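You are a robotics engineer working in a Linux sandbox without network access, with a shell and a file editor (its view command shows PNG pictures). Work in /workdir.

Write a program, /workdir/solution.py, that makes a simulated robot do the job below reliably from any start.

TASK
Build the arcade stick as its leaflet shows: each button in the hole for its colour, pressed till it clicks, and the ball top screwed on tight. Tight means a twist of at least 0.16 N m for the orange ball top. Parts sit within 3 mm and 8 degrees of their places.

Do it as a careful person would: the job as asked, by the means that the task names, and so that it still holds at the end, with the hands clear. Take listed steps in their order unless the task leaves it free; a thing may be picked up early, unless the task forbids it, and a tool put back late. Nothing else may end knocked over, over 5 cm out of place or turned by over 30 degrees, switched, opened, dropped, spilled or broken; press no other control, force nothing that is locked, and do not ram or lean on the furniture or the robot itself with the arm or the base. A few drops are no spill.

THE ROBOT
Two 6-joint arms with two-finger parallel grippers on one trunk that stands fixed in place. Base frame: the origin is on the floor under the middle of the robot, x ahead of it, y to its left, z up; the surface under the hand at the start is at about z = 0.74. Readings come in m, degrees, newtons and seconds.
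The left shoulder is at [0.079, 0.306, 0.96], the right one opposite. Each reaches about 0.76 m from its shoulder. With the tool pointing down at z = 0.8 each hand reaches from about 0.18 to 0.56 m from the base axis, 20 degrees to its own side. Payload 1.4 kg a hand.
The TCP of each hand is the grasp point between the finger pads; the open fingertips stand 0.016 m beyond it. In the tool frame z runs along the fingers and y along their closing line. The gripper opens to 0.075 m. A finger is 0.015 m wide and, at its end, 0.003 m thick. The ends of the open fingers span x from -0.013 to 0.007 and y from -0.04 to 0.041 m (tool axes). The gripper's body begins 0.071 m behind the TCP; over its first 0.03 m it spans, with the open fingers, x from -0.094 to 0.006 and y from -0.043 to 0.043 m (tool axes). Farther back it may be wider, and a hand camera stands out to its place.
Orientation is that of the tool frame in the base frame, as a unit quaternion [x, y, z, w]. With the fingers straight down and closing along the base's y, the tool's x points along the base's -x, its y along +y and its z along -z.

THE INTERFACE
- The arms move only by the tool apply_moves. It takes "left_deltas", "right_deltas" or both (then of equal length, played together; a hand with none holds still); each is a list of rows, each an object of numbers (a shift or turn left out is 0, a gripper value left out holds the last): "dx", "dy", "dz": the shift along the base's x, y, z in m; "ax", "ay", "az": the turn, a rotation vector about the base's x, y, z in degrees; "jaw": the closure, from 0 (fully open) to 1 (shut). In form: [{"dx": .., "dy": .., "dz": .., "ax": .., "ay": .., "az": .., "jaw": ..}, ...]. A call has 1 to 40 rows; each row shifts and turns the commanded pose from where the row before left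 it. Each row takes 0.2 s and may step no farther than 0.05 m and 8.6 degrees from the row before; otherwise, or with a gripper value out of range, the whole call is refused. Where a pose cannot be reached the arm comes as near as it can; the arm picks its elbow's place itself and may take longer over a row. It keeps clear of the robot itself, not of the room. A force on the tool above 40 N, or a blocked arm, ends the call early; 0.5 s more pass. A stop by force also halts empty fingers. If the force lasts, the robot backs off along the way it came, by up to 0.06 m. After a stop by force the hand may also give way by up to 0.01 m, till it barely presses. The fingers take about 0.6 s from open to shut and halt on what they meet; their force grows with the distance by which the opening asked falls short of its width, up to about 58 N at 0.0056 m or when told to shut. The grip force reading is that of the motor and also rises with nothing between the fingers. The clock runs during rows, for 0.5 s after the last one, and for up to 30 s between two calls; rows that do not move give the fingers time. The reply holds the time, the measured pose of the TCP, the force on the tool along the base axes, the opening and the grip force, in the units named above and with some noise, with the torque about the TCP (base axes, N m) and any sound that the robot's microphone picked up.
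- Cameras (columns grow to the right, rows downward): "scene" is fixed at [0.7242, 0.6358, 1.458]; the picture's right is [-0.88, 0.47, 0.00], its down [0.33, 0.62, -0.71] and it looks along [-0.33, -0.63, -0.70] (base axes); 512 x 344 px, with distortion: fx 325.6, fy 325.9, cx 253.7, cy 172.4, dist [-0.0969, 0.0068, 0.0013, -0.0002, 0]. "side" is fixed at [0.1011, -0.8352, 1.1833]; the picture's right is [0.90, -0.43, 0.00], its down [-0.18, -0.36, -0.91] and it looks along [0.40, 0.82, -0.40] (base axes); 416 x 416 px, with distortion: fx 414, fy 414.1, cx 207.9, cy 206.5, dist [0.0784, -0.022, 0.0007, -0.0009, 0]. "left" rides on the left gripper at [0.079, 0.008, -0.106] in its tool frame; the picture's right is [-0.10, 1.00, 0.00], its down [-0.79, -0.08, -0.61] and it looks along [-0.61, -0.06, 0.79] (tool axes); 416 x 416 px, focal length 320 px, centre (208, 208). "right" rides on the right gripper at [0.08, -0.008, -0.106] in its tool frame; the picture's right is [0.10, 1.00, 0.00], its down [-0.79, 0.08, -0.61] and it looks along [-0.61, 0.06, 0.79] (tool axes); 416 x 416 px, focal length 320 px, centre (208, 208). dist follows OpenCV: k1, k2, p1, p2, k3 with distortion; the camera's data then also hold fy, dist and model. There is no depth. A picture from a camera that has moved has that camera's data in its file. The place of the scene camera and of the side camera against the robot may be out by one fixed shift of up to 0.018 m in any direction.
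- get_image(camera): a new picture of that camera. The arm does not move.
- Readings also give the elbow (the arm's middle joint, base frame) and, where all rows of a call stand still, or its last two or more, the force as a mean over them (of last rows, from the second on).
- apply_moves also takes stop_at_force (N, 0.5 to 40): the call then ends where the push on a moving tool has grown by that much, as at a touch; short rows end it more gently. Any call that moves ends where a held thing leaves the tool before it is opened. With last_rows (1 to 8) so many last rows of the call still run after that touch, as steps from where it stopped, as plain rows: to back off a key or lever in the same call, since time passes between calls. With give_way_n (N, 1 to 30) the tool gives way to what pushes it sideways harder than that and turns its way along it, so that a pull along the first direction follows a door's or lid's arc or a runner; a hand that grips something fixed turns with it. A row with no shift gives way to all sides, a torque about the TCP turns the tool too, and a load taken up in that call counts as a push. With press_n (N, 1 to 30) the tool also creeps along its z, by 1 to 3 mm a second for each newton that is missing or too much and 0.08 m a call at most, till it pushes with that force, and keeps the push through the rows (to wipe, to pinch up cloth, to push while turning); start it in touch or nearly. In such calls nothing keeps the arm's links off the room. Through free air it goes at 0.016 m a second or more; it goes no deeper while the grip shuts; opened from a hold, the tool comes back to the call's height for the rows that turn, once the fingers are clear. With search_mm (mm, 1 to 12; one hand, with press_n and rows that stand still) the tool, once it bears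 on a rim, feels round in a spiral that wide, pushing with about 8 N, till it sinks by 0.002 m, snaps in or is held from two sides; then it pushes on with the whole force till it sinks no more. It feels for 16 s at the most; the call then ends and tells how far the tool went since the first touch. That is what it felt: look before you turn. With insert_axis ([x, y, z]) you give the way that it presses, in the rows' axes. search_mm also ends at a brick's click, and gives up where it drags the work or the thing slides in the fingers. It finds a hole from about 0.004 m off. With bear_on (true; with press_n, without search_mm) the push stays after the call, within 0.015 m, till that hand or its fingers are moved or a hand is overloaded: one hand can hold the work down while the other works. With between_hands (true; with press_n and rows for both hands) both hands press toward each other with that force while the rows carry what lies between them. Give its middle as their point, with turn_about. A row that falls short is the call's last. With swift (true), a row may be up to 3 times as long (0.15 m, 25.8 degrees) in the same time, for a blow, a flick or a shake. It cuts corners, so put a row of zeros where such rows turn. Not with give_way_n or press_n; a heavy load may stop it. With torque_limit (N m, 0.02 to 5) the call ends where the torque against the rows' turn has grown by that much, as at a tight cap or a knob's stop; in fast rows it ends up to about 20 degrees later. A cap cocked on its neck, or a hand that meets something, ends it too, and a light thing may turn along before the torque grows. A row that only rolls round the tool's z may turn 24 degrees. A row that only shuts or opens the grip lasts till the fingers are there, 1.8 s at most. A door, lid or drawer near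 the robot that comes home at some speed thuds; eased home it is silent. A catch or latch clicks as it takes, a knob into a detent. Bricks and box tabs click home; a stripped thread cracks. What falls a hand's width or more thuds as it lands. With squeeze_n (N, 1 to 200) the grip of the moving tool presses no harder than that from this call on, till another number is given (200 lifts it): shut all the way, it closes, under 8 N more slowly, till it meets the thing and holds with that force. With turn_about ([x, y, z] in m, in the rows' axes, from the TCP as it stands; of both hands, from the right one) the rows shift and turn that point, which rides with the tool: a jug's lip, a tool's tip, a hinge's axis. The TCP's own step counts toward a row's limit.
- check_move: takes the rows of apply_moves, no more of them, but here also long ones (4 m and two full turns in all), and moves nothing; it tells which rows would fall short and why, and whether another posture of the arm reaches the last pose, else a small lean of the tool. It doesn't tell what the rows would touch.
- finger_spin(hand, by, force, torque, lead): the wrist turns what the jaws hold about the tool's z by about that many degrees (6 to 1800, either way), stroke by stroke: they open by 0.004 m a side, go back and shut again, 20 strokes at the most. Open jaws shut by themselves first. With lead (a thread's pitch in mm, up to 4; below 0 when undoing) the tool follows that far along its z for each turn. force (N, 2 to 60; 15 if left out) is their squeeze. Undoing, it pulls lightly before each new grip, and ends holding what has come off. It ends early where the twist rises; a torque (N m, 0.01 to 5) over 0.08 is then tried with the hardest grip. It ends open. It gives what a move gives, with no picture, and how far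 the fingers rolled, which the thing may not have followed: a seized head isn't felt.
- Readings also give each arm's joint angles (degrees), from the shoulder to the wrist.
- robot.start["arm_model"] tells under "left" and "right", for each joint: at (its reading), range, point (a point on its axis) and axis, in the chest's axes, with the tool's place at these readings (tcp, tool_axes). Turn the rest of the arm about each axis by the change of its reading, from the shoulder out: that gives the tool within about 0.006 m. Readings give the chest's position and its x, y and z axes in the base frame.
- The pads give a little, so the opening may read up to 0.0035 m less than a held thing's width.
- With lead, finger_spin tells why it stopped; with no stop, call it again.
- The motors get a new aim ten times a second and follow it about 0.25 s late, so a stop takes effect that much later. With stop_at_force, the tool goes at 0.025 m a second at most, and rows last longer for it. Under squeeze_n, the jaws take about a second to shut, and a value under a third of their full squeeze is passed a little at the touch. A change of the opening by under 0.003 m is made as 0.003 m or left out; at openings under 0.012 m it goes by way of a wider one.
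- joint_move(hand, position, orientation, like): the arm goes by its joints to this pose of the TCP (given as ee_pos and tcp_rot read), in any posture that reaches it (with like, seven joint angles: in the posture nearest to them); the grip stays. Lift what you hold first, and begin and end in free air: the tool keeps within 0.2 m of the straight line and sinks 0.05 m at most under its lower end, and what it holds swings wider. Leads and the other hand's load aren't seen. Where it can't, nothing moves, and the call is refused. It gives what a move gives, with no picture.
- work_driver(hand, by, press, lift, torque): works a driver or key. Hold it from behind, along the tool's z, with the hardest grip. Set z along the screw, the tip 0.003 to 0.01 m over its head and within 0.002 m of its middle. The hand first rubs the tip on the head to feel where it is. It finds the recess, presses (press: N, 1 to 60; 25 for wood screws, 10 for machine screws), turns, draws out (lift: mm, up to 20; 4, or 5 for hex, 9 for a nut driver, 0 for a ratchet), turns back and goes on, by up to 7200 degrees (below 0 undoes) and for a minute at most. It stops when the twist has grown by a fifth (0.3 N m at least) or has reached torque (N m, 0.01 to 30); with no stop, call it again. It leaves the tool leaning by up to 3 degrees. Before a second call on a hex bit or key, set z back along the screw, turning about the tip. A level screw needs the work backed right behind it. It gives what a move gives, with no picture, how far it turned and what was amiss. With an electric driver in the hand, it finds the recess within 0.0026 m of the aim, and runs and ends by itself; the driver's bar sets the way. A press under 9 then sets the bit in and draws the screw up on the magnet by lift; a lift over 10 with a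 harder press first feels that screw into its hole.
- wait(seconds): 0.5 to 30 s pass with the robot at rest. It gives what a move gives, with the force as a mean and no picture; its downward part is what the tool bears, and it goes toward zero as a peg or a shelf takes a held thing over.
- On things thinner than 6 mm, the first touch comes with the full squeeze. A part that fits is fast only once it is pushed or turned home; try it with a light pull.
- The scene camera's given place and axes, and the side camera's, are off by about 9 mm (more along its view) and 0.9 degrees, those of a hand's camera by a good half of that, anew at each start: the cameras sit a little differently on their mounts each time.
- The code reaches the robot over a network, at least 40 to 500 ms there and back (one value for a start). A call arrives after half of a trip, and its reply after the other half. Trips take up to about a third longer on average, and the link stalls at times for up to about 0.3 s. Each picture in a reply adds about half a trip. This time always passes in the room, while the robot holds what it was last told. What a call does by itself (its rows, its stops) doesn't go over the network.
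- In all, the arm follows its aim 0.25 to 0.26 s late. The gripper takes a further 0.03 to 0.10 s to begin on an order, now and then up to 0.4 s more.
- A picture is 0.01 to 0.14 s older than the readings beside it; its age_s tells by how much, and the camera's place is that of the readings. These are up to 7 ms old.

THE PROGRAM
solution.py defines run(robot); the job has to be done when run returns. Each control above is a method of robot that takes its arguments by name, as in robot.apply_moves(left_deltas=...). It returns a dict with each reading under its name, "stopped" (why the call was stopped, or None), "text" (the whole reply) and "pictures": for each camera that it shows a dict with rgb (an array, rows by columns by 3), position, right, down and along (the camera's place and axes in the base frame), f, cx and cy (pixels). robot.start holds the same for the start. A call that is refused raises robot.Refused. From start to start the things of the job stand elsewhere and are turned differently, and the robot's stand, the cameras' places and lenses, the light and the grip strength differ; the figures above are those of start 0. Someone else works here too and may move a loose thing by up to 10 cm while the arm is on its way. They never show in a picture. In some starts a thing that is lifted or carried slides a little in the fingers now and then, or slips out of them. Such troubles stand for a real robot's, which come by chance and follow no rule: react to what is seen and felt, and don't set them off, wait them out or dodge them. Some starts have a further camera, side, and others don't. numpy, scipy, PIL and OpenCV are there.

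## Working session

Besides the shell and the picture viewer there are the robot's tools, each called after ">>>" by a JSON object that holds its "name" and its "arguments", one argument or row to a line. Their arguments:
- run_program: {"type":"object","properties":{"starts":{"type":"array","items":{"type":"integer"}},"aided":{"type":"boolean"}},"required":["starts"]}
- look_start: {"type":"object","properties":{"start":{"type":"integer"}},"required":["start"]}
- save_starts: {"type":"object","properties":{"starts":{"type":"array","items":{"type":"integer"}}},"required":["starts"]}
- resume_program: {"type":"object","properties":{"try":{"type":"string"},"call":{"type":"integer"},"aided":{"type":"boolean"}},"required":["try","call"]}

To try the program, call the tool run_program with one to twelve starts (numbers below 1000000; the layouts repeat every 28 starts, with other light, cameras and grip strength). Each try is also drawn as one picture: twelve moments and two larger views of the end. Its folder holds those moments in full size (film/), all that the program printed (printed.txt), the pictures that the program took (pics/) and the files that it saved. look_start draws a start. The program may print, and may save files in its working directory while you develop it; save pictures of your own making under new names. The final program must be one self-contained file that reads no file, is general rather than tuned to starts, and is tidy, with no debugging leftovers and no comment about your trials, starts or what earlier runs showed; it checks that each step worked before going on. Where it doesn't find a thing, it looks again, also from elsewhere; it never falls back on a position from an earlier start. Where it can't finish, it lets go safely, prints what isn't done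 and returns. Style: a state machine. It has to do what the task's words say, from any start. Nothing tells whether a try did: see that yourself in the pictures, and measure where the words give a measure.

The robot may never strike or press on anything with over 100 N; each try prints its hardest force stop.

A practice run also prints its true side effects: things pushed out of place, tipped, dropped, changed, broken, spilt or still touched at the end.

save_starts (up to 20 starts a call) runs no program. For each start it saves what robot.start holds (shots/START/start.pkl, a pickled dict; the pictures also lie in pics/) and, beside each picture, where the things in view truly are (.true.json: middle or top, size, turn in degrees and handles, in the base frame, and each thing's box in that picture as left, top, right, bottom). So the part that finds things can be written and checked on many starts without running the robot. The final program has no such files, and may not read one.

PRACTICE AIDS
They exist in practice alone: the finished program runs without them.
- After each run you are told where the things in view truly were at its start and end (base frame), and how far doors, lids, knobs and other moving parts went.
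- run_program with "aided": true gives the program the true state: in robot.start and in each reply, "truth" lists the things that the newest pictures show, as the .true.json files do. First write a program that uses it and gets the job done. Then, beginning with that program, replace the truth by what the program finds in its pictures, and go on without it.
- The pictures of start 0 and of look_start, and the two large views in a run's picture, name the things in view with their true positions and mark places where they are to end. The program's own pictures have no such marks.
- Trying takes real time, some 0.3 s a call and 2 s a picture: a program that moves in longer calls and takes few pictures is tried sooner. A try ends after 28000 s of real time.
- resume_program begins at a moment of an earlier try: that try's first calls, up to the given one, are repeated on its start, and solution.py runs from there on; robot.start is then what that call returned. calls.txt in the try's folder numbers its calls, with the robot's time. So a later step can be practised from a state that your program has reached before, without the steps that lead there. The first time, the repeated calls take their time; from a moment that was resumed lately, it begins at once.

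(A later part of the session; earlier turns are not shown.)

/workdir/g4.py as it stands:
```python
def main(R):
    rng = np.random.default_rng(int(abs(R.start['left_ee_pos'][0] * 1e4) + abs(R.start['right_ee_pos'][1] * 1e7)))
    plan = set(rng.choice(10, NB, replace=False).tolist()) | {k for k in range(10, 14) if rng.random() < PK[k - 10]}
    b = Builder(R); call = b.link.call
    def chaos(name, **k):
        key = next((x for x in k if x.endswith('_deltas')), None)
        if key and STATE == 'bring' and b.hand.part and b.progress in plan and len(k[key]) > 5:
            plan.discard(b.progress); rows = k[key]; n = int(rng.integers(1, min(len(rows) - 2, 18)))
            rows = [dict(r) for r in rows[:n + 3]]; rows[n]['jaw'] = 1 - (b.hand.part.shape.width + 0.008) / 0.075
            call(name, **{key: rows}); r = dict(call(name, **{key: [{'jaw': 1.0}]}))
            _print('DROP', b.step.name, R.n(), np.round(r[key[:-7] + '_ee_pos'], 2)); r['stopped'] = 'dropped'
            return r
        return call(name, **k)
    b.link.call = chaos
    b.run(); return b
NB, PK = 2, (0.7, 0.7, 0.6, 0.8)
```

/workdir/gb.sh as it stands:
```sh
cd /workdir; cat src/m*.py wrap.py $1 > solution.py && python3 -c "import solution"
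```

>>> {"name": "run_program", "arguments": {
  "starts": [277,271,275,278,279,280],
  "aided": true
}}

```text
start 277: the program ran to its end; ended at 1502 s after 641 calls; force stops 0; side effects: none; picture: runs/061_start277/film.png
truly, at the start (base frame, m): grey arcade stick case middle [0.501, -0.023, 0.789], turned -92.0 degrees; black shaft cover middle [0.56, 0.188, 0.755], turned -111.0 degrees; white dust washer middle [0.677, 0.224, 0.755], turned -98.0 degrees; wooden palm rest middle [0.39, 0.383, 0.748], turned 95.0 degrees; red arcade button middle [0.681, -0.218, 0.756], turned 4.0 degrees; yellow arcade button middle [0.464, 0.365, 0.756], turned -42.0 degrees; green arcade button middle [0.541, -0.256, 0.756], turned -46.0 degrees; blue arcade button middle [0.687, -0.123, 0.756], turned 12.0 degrees; green arcade button middle [0.324, -0.05, 0.756], turned -84.0 degrees; blue arcade button middle [0.318, -0.18, 0.756], turned 173.0 degrees; red arcade button middle [0.414, -0.269, 0.756], turned 4.0 degrees; yellow arcade button middle [0.351, 0.17, 0.756], turned 47.0 degrees; small white arcade button middle [0.532, -0.373, 0.756], turned 164.0 degrees; small purple arcade button middle [0.55, 0.273, 0.756], turned -124.0 degrees; orange ball top middle [0.666, -0.015, 0.756], turned 51.0 degrees
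truly, at the end (base frame, m): grey arcade stick case middle [0.476, -0.028, 0.789], turned -83.0 degrees; black shaft cover middle [0.48, 0.068, 0.811], turned -138.0 degrees; white dust washer middle [0.479, 0.068, 0.797], turned -119.0 degrees; wooden palm rest middle [0.402, -0.037, 0.804], turned -83.0 degrees; red arcade button middle [0.497, -0.02, 0.791], turned 31.0 degrees; yellow arcade button middle [0.474, -0.147, 0.791], turned -89.0 degrees; green arcade button middle [0.519, -0.1, 0.791], turned -77.0 degrees; blue arcade button middle [0.516, -0.142, 0.791], turned 7.0 degrees; green arcade button middle [0.456, -0.025, 0.791], turned 1.0 degrees; blue arcade button middle [0.472, -0.064, 0.791], turned 107.0 degrees; red arcade button middle [0.477, -0.105, 0.791], turned -40.0 degrees; yellow arcade button middle [0.514, -0.059, 0.791], turned 38.0 degrees; small white arcade button middle [0.538, 0.106, 0.791], turned -146.0 degrees; small purple arcade button middle [0.545, 0.041, 0.791], turned -139.0 degrees; orange ball top middle [0.48, 0.069, 0.845], turned 79.0 degrees; black pickup middle [0.48, -0.49, 0.757], turned -90.0 degrees
OFFSET 0 565
Setback: the palm rest is not in its seat.
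The arcade stick is built.
calls 639 clock 1502 real 677 MB [194] setbacks {13: 1} off: []; worst of the rest 1.2 [[79.0], [79.0], [79.0]]

start 271: the program ran to its end; ended at 1449 s after 604 calls; force stops 0; side effects: none; picture: runs/061_start271/film.png
truly, at the start (base frame, m): grey arcade stick case middle [0.562, -0.046, 0.789], turned -6.0 degrees; black shaft cover middle [0.677, 0.251, 0.755], turned -147.0 degrees; white dust washer middle [0.707, 0.155, 0.755], turned -89.0 degrees; wooden palm rest middle [0.356, 0.271, 0.748], turned 88.0 degrees; red arcade button middle [0.575, -0.356, 0.756], turned 163.0 degrees; yellow arcade button middle [0.369, 0.104, 0.756], turned -173.0 degrees; green arcade button middle [0.354, -0.099, 0.756], turned -152.0 degrees; blue arcade button middle [0.499, -0.353, 0.756], turned 39.0 degrees; green arcade button middle [0.572, 0.241, 0.756], turned -5.0 degrees; blue arcade button middle [0.434, -0.336, 0.756], turned -58.0 degrees; red arcade button middle [0.705, -0.219, 0.756], turned -60.0 degrees; yellow arcade button middle [0.497, 0.213, 0.756], turned -67.0 degrees; small white arcade button middle [0.34, -0.426, 0.756], turned -128.0 degrees; small purple arcade button middle [0.575, 0.352, 0.756], turned -110.0 degrees; orange ball top middle [0.568, 0.153, 0.756], turned -133.0 degrees; black pickup middle [0.53, -0.54, 0.757], turned -90.0 degrees
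truly, at the end (base frame, m): grey arcade stick case middle [0.562, -0.046, 0.789], turned -6.0 degrees; black shaft cover middle [0.469, -0.021, 0.811], turned 173.0 degrees; white dust washer middle [0.468, -0.02, 0.797], turned -129.0 degrees; wooden palm rest middle [0.554, -0.12, 0.804], turned -6.0 degrees; red arcade button middle [0.638, -0.062, 0.791], turned -162.0 degrees; yellow arcade button middle [0.678, -0.074, 0.791], turned 153.0 degrees; green arcade button middle [0.555, -0.065, 0.791], turned -137.0 degrees; blue arcade button middle [0.682, -0.032, 0.791], turned 69.0 degrees; green arcade button middle [0.642, -0.02, 0.791], turned -30.0 degrees; blue arcade button middle [0.597, -0.058, 0.791], turned -18.0 degrees; red arcade button middle [0.559, -0.024, 0.791], turned -40.0 degrees; yellow arcade button middle [0.601, -0.016, 0.791], turned -84.0 degrees; small white arcade button middle [0.446, 0.044, 0.791], turned 49.0 degrees; small purple arcade button middle [0.51, 0.037, 0.791], turned -146.0 degrees; orange ball top middle [0.469, -0.021, 0.845], turned -142.0 degrees; black pickup middle [0.53, -0.54, 0.757], turned -90.0 degrees
OFFSET 5 519
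Setback: the palm rest is not in its seat.
The arcade stick is built.
calls 602 clock 1448 real 660 MB [194] setbacks {13: 1} off: []; worst of the rest 1.6 [[-137.0], [-142.0]]

start 275: the program ran to its end; ended at 1434 s after 597 calls; force stops 0; side effects: none; picture: runs/061_start275/film.png
truly, at the start (base frame, m): grey arcade stick case middle [0.437, -0.033, 0.789], turned -4.0 degrees; black shaft cover middle [0.659, -0.061, 0.755], turned 84.0 degrees; white dust washer middle [0.621, 0.175, 0.755], turned -88.0 degrees; wooden palm rest middle [0.402, 0.367, 0.748], turned 67.0 degrees; red arcade button middle [0.234, -0.259, 0.756], turned -32.0 degrees; yellow arcade button middle [0.223, 0.044, 0.756], turned -123.0 degrees; green arcade button middle [0.436, -0.268, 0.756], turned 103.0 degrees; blue arcade button middle [0.679, -0.293, 0.756], turned -145.0 degrees; green arcade button middle [0.474, 0.182, 0.756], turned -81.0 degrees; blue arcade button middle [0.491, -0.184, 0.756], turned -64.0 degrees; red arcade button middle [0.561, -0.355, 0.756], turned -63.0 degrees; yellow arcade button middle [0.344, 0.15, 0.756], turned 93.0 degrees; small white arcade button middle [0.638, -0.108, 0.756], turned 127.0 degrees; small purple arcade button middle [0.436, 0.12, 0.756], turned -12.0 degrees; orange ball top middle [0.61, 0.315, 0.756], turned -29.0 degrees; black pickup middle [0.48, -0.54, 0.757], turned -90.0 degrees
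truly, at the end (base frame, m): grey arcade stick case middle [0.437, -0.033, 0.789], turned -4.0 degrees; black shaft cover middle [0.343, -0.011, 0.811], turned 81.0 degrees; white dust washer middle [0.342, -0.012, 0.797], turned 165.0 degrees; wooden palm rest middle [0.431, -0.107, 0.804], turned -4.0 degrees; red arcade button middle [0.433, -0.011, 0.791], turned 12.0 degrees; yellow arcade button middle [0.553, -0.057, 0.791], turned -41.0 degrees; green arcade button middle [0.43, -0.053, 0.791], turned 144.0 degrees; blue arcade button middle [0.472, -0.044, 0.791], turned -113.0 degrees; green arcade button middle [0.516, -0.004, 0.791], turned -100.0 degrees; blue arcade button middle [0.556, -0.015, 0.791], turned -50.0 degrees; red arcade button middle [0.513, -0.046, 0.791], turned -22.0 degrees; yellow arcade button middle [0.475, -0.002, 0.791], turned -16.0 degrees; small white arcade button middle [0.317, 0.052, 0.791], turned -170.0 degrees; small purple arcade button middle [0.382, 0.048, 0.791], turned -41.0 degrees; orange ball top middle [0.343, -0.012, 0.845], turned -81.0 degrees; black pickup middle [0.48, -0.54, 0.757], turned -90.0 degrees
OFFSET 5 523
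Setback: the palm rest is not in its seat.
The arcade stick is built.
calls 595 clock 1433 real 631 MB [194] setbacks {13: 1} off: []; worst of the rest 1.4 [[-81.0], [-81.0], [-81.0]]

start 278: the program ran to its end; ended at 1594 s after 658 calls; force stops 0; side effects: none; picture: runs/061_start278/film.png
truly, at the start (base frame, m): grey arcade stick case middle [0.465, -0.13, 0.789], turned -90.0 degrees; black shaft cover middle [0.321, -0.03, 0.755], turned 96.0 degrees; white dust washer middle [0.545, 0.15, 0.755], turned -92.0 degrees; wooden palm rest middle [0.526, 0.337, 0.748], turned -148.0 degrees; red arcade button middle [0.273, -0.182, 0.756], turned -26.0 degrees; yellow arcade button middle [0.678, 0.154, 0.756], turned -58.0 degrees; green arcade button middle [0.496, -0.341, 0.756], turned 151.0 degrees; blue arcade button middle [0.207, -0.208, 0.756], turned 172.0 degrees; green arcade button middle [0.269, 0.15, 0.756], turned 151.0 degrees; blue arcade button middle [0.635, -0.257, 0.756], turned -101.0 degrees; red arcade button middle [0.576, -0.478, 0.756], turned 97.0 degrees; yellow arcade button middle [0.423, 0.194, 0.756], turned 13.0 degrees; small white arcade button middle [0.437, -0.39, 0.756], turned -99.0 degrees; small purple arcade button middle [0.4, 0.076, 0.756], turned -172.0 degrees; orange ball top middle [0.602, 0.017, 0.756], turned 174.0 degrees; lever parts board middle [0.517, 0.151, 0.747], turned -92.0 degrees
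truly, at the end (base frame, m): grey arcade stick case middle [0.454, -0.142, 0.789], turned -86.0 degrees; black shaft cover middle [0.462, -0.046, 0.811], turned 63.0 degrees; white dust washer middle [0.463, -0.046, 0.797], turned -141.0 degrees; wooden palm rest middle [0.38, -0.147, 0.804], turned 94.0 degrees; red arcade button middle [0.475, -0.135, 0.791], turned 39.0 degrees; yellow arcade button middle [0.446, -0.261, 0.791], turned -109.0 degrees; green arcade button middle [0.493, -0.216, 0.791], turned -138.0 degrees; blue arcade button middle [0.448, -0.179, 0.791], turned 101.0 degrees; green arcade button middle [0.434, -0.138, 0.791], turned -138.0 degrees; blue arcade button middle [0.488, -0.258, 0.791], turned -69.0 degrees; red arcade button middle [0.451, -0.219, 0.791], turned 161.0 degrees; yellow arcade button middle [0.49, -0.175, 0.791], turned 4.0 degrees; small white arcade button middle [0.522, -0.012, 0.791], turned -50.0 degrees; small purple arcade button middle [0.526, -0.077, 0.791], turned 157.0 degrees; orange ball top middle [0.462, -0.046, 0.845], turned 147.0 degrees; black pickup middle [0.43, -0.59, 0.757], turned -90.0 degrees
Setback: the yellow button is not where it was seen.
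Setback: the shaft cover is not where it was seen.
OFFSET 3 585
Setback: the palm rest is not in its seat.
The arcade stick is built.
calls 656 clock 1593 real 671 MB [209] setbacks {3: 1, 10: 1, 13: 1} off: []; worst of the rest 0.9 [[146.0], [147.0]]

start 279: the program ran to its end; ended at 1354 s after 598 calls; force stops 0; side effects: none; picture: runs/061_start279/film.png
truly, at the start (base frame, m): grey arcade stick case middle [0.529, -0.187, 0.789], turned 86.0 degrees; black shaft cover middle [0.389, 0.081, 0.755], turned 125.0 degrees; white dust washer middle [0.61, 0.089, 0.755], turned -87.0 degrees; wooden palm rest middle [0.48, 0.277, 0.748], turned 172.0 degrees; red arcade button middle [0.259, -0.35, 0.756], turned -15.0 degrees; yellow arcade button middle [0.263, 0.066, 0.756], turned 171.0 degrees; green arcade button middle [0.671, -0.418, 0.756], turned -58.0 degrees; blue arcade button middle [0.334, -0.234, 0.756], turned -176.0 degrees; green arcade button middle [0.32, 0.078, 0.756], turned 110.0 degrees; blue arcade button middle [0.473, -0.446, 0.756], turned -152.0 degrees; red arcade button middle [0.329, -0.163, 0.756], turned 161.0 degrees; yellow arcade button middle [0.297, 0.144, 0.756], turned 173.0 degrees; small white arcade button middle [0.392, -0.411, 0.756], turned -116.0 degrees; small purple arcade button middle [0.379, -0.107, 0.756], turned -38.0 degrees; orange ball top middle [0.376, -0.003, 0.756], turned -118.0 degrees; black pickup middle [0.43, -0.59, 0.757], turned -90.0 degrees
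truly, at the end (base frame, m): grey arcade stick case middle [0.503, -0.2, 0.789], turned 78.0 degrees; black shaft cover middle [0.468, -0.29, 0.811], turned 133.0 degrees; white dust washer middle [0.467, -0.29, 0.797], turned -91.0 degrees; wooden palm rest middle [0.575, -0.216, 0.804], turned -102.0 degrees; red arcade button middle [0.528, -0.126, 0.791], turned 119.0 degrees; yellow arcade button middle [0.478, -0.157, 0.791], turned -171.0 degrees; green arcade button middle [0.522, -0.209, 0.791], turned -46.0 degrees; blue arcade button middle [0.503, -0.079, 0.791], turned -156.0 degrees; green arcade button middle [0.487, -0.117, 0.791], turned 127.0 degrees; blue arcade button middle [0.519, -0.166, 0.791], turned -174.0 degrees; red arcade button middle [0.481, -0.2, 0.791], turned 132.0 degrees; yellow arcade button middle [0.544, -0.088, 0.791], turned 131.0 degrees; small white arcade button middle [0.401, -0.305, 0.791], turned -111.0 degrees; small purple arcade button middle [0.415, -0.242, 0.791], turned -116.0 degrees; orange ball top middle [0.468, -0.289, 0.845], turned -163.0 degrees; black pickup middle [0.43, -0.59, 0.757], turned -90.0 degrees
Setback: the blue button is not where it was seen.
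OFFSET 1 582
The arcade stick is built.
calls 596 clock 1354 real 600 MB [194] setbacks {5: 1} off: []; worst of the rest 1.6 [[-164.0], [-163.0], [-163.0]]

start 280: the program ran to its end; ended at 1533 s after 614 calls; force stops 0; side effects: none; picture: runs/061_start280/film.png
truly, at the start (base frame, m): grey arcade stick case middle [0.509, -0.104, 0.789], turned -93.0 degrees; black shaft cover middle [0.661, 0.073, 0.755], turned -107.0 degrees; white dust washer middle [0.583, 0.175, 0.755], turned -90.0 degrees; wooden palm rest middle [0.439, 0.282, 0.748], turned -1.0 degrees; red arcade button middle [0.357, -0.301, 0.756], turned 46.0 degrees; yellow arcade button middle [0.593, 0.372, 0.756], turned -7.0 degrees; green arcade button middle [0.417, -0.379, 0.756], turned -136.0 degrees; blue arcade button middle [0.417, -0.476, 0.756], turned 83.0 degrees; green arcade button middle [0.295, 0.099, 0.756], turned -25.0 degrees; blue arcade button middle [0.604, -0.377, 0.756], turned -157.0 degrees; red arcade button middle [0.512, -0.377, 0.756], turned -20.0 degrees; yellow arcade button middle [0.398, 0.125, 0.756], turned -175.0 degrees; small white arcade button middle [0.344, -0.201, 0.756], turned 179.0 degrees; small purple arcade button middle [0.748, 0.137, 0.756], turned -99.0 degrees; orange ball top middle [0.664, 0.144, 0.756], turned -2.0 degrees; black pickup middle [0.43, -0.54, 0.757], turned -90.0 degrees
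truly, at the end (base frame, m): grey arcade stick case middle [0.508, -0.104, 0.789], turned -93.0 degrees; black shaft cover middle [0.528, -0.01, 0.811], turned -131.0 degrees; white dust washer middle [0.529, -0.011, 0.797], turned -52.0 degrees; wooden palm rest middle [0.434, -0.101, 0.804], turned -93.0 degrees; red arcade button middle [0.531, -0.1, 0.791], turned -23.0 degrees; yellow arcade button middle [0.487, -0.221, 0.791], turned -85.0 degrees; green arcade button middle [0.539, -0.182, 0.791], turned 161.0 degrees; blue arcade button middle [0.499, -0.139, 0.791], turned 46.0 degrees; green arcade button middle [0.489, -0.098, 0.791], turned -124.0 degrees; blue arcade button middle [0.529, -0.223, 0.791], turned -126.0 degrees; red arcade button middle [0.497, -0.18, 0.791], turned 34.0 degrees; yellow arcade button middle [0.541, -0.141, 0.791], turned -171.0 degrees; small white arcade button middle [0.592, 0.017, 0.791], turned -150.0 degrees; small purple arcade button middle [0.588, -0.048, 0.791], turned -108.0 degrees; orange ball top middle [0.528, -0.01, 0.845], turned -21.0 degrees; black pickup middle [0.43, -0.54, 0.757], turned -90.0 degrees
OFFSET 1 531
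Setback: the palm rest is not in its seat.
The arcade stick is built.
calls 612 clock 1532 real 644 MB [194] setbacks {13: 1} off: []; worst of the rest 1.5 [[-22.0], [-20.0], [-21.0]]
```

View /workdir/runs/061_start279/film.png

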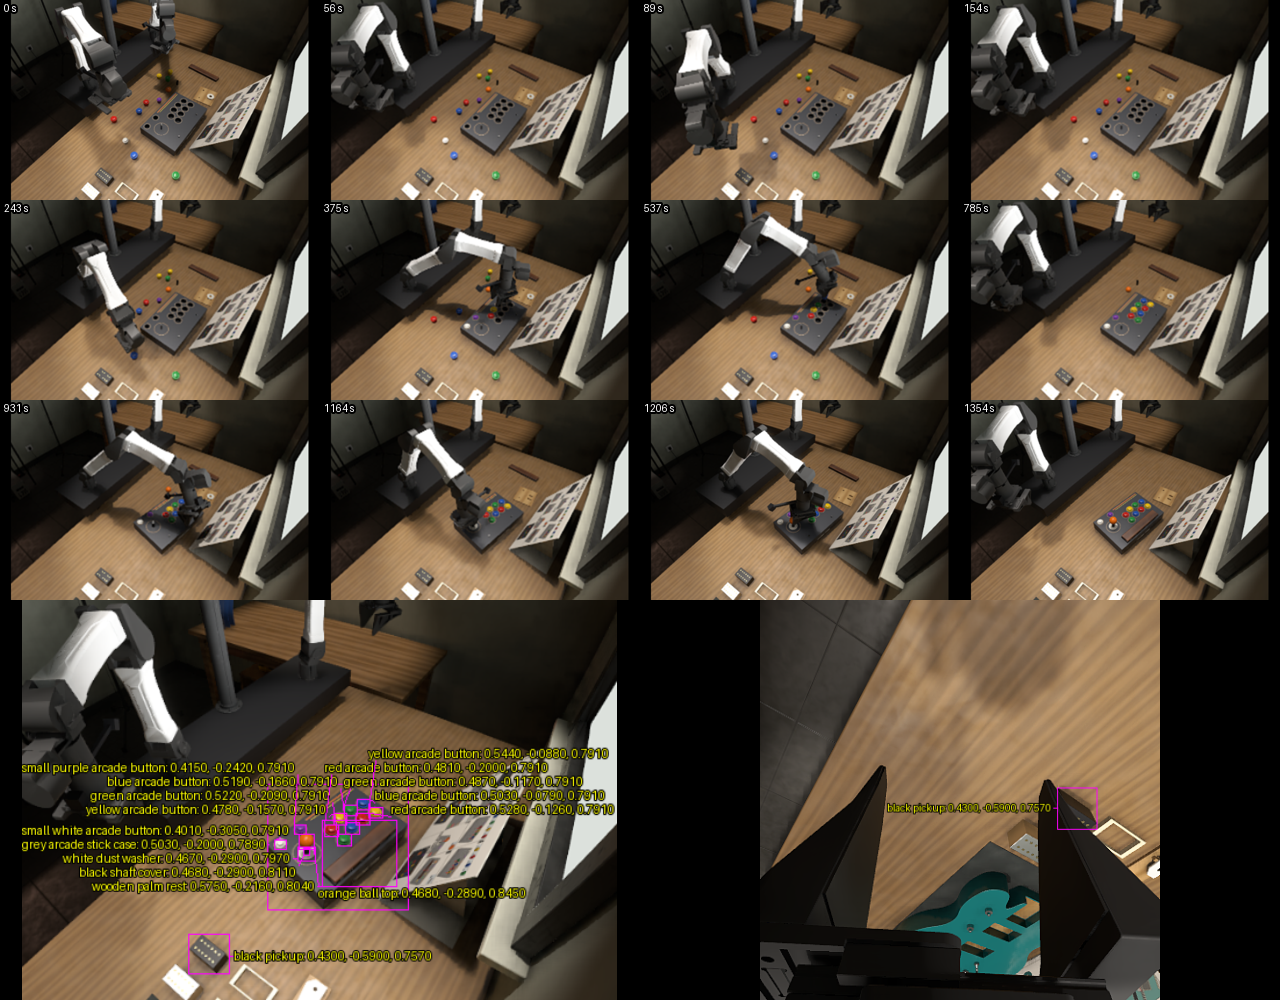

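```bash
cd /workdir && sh gb.sh g4.py
```

```text
(no output)
```

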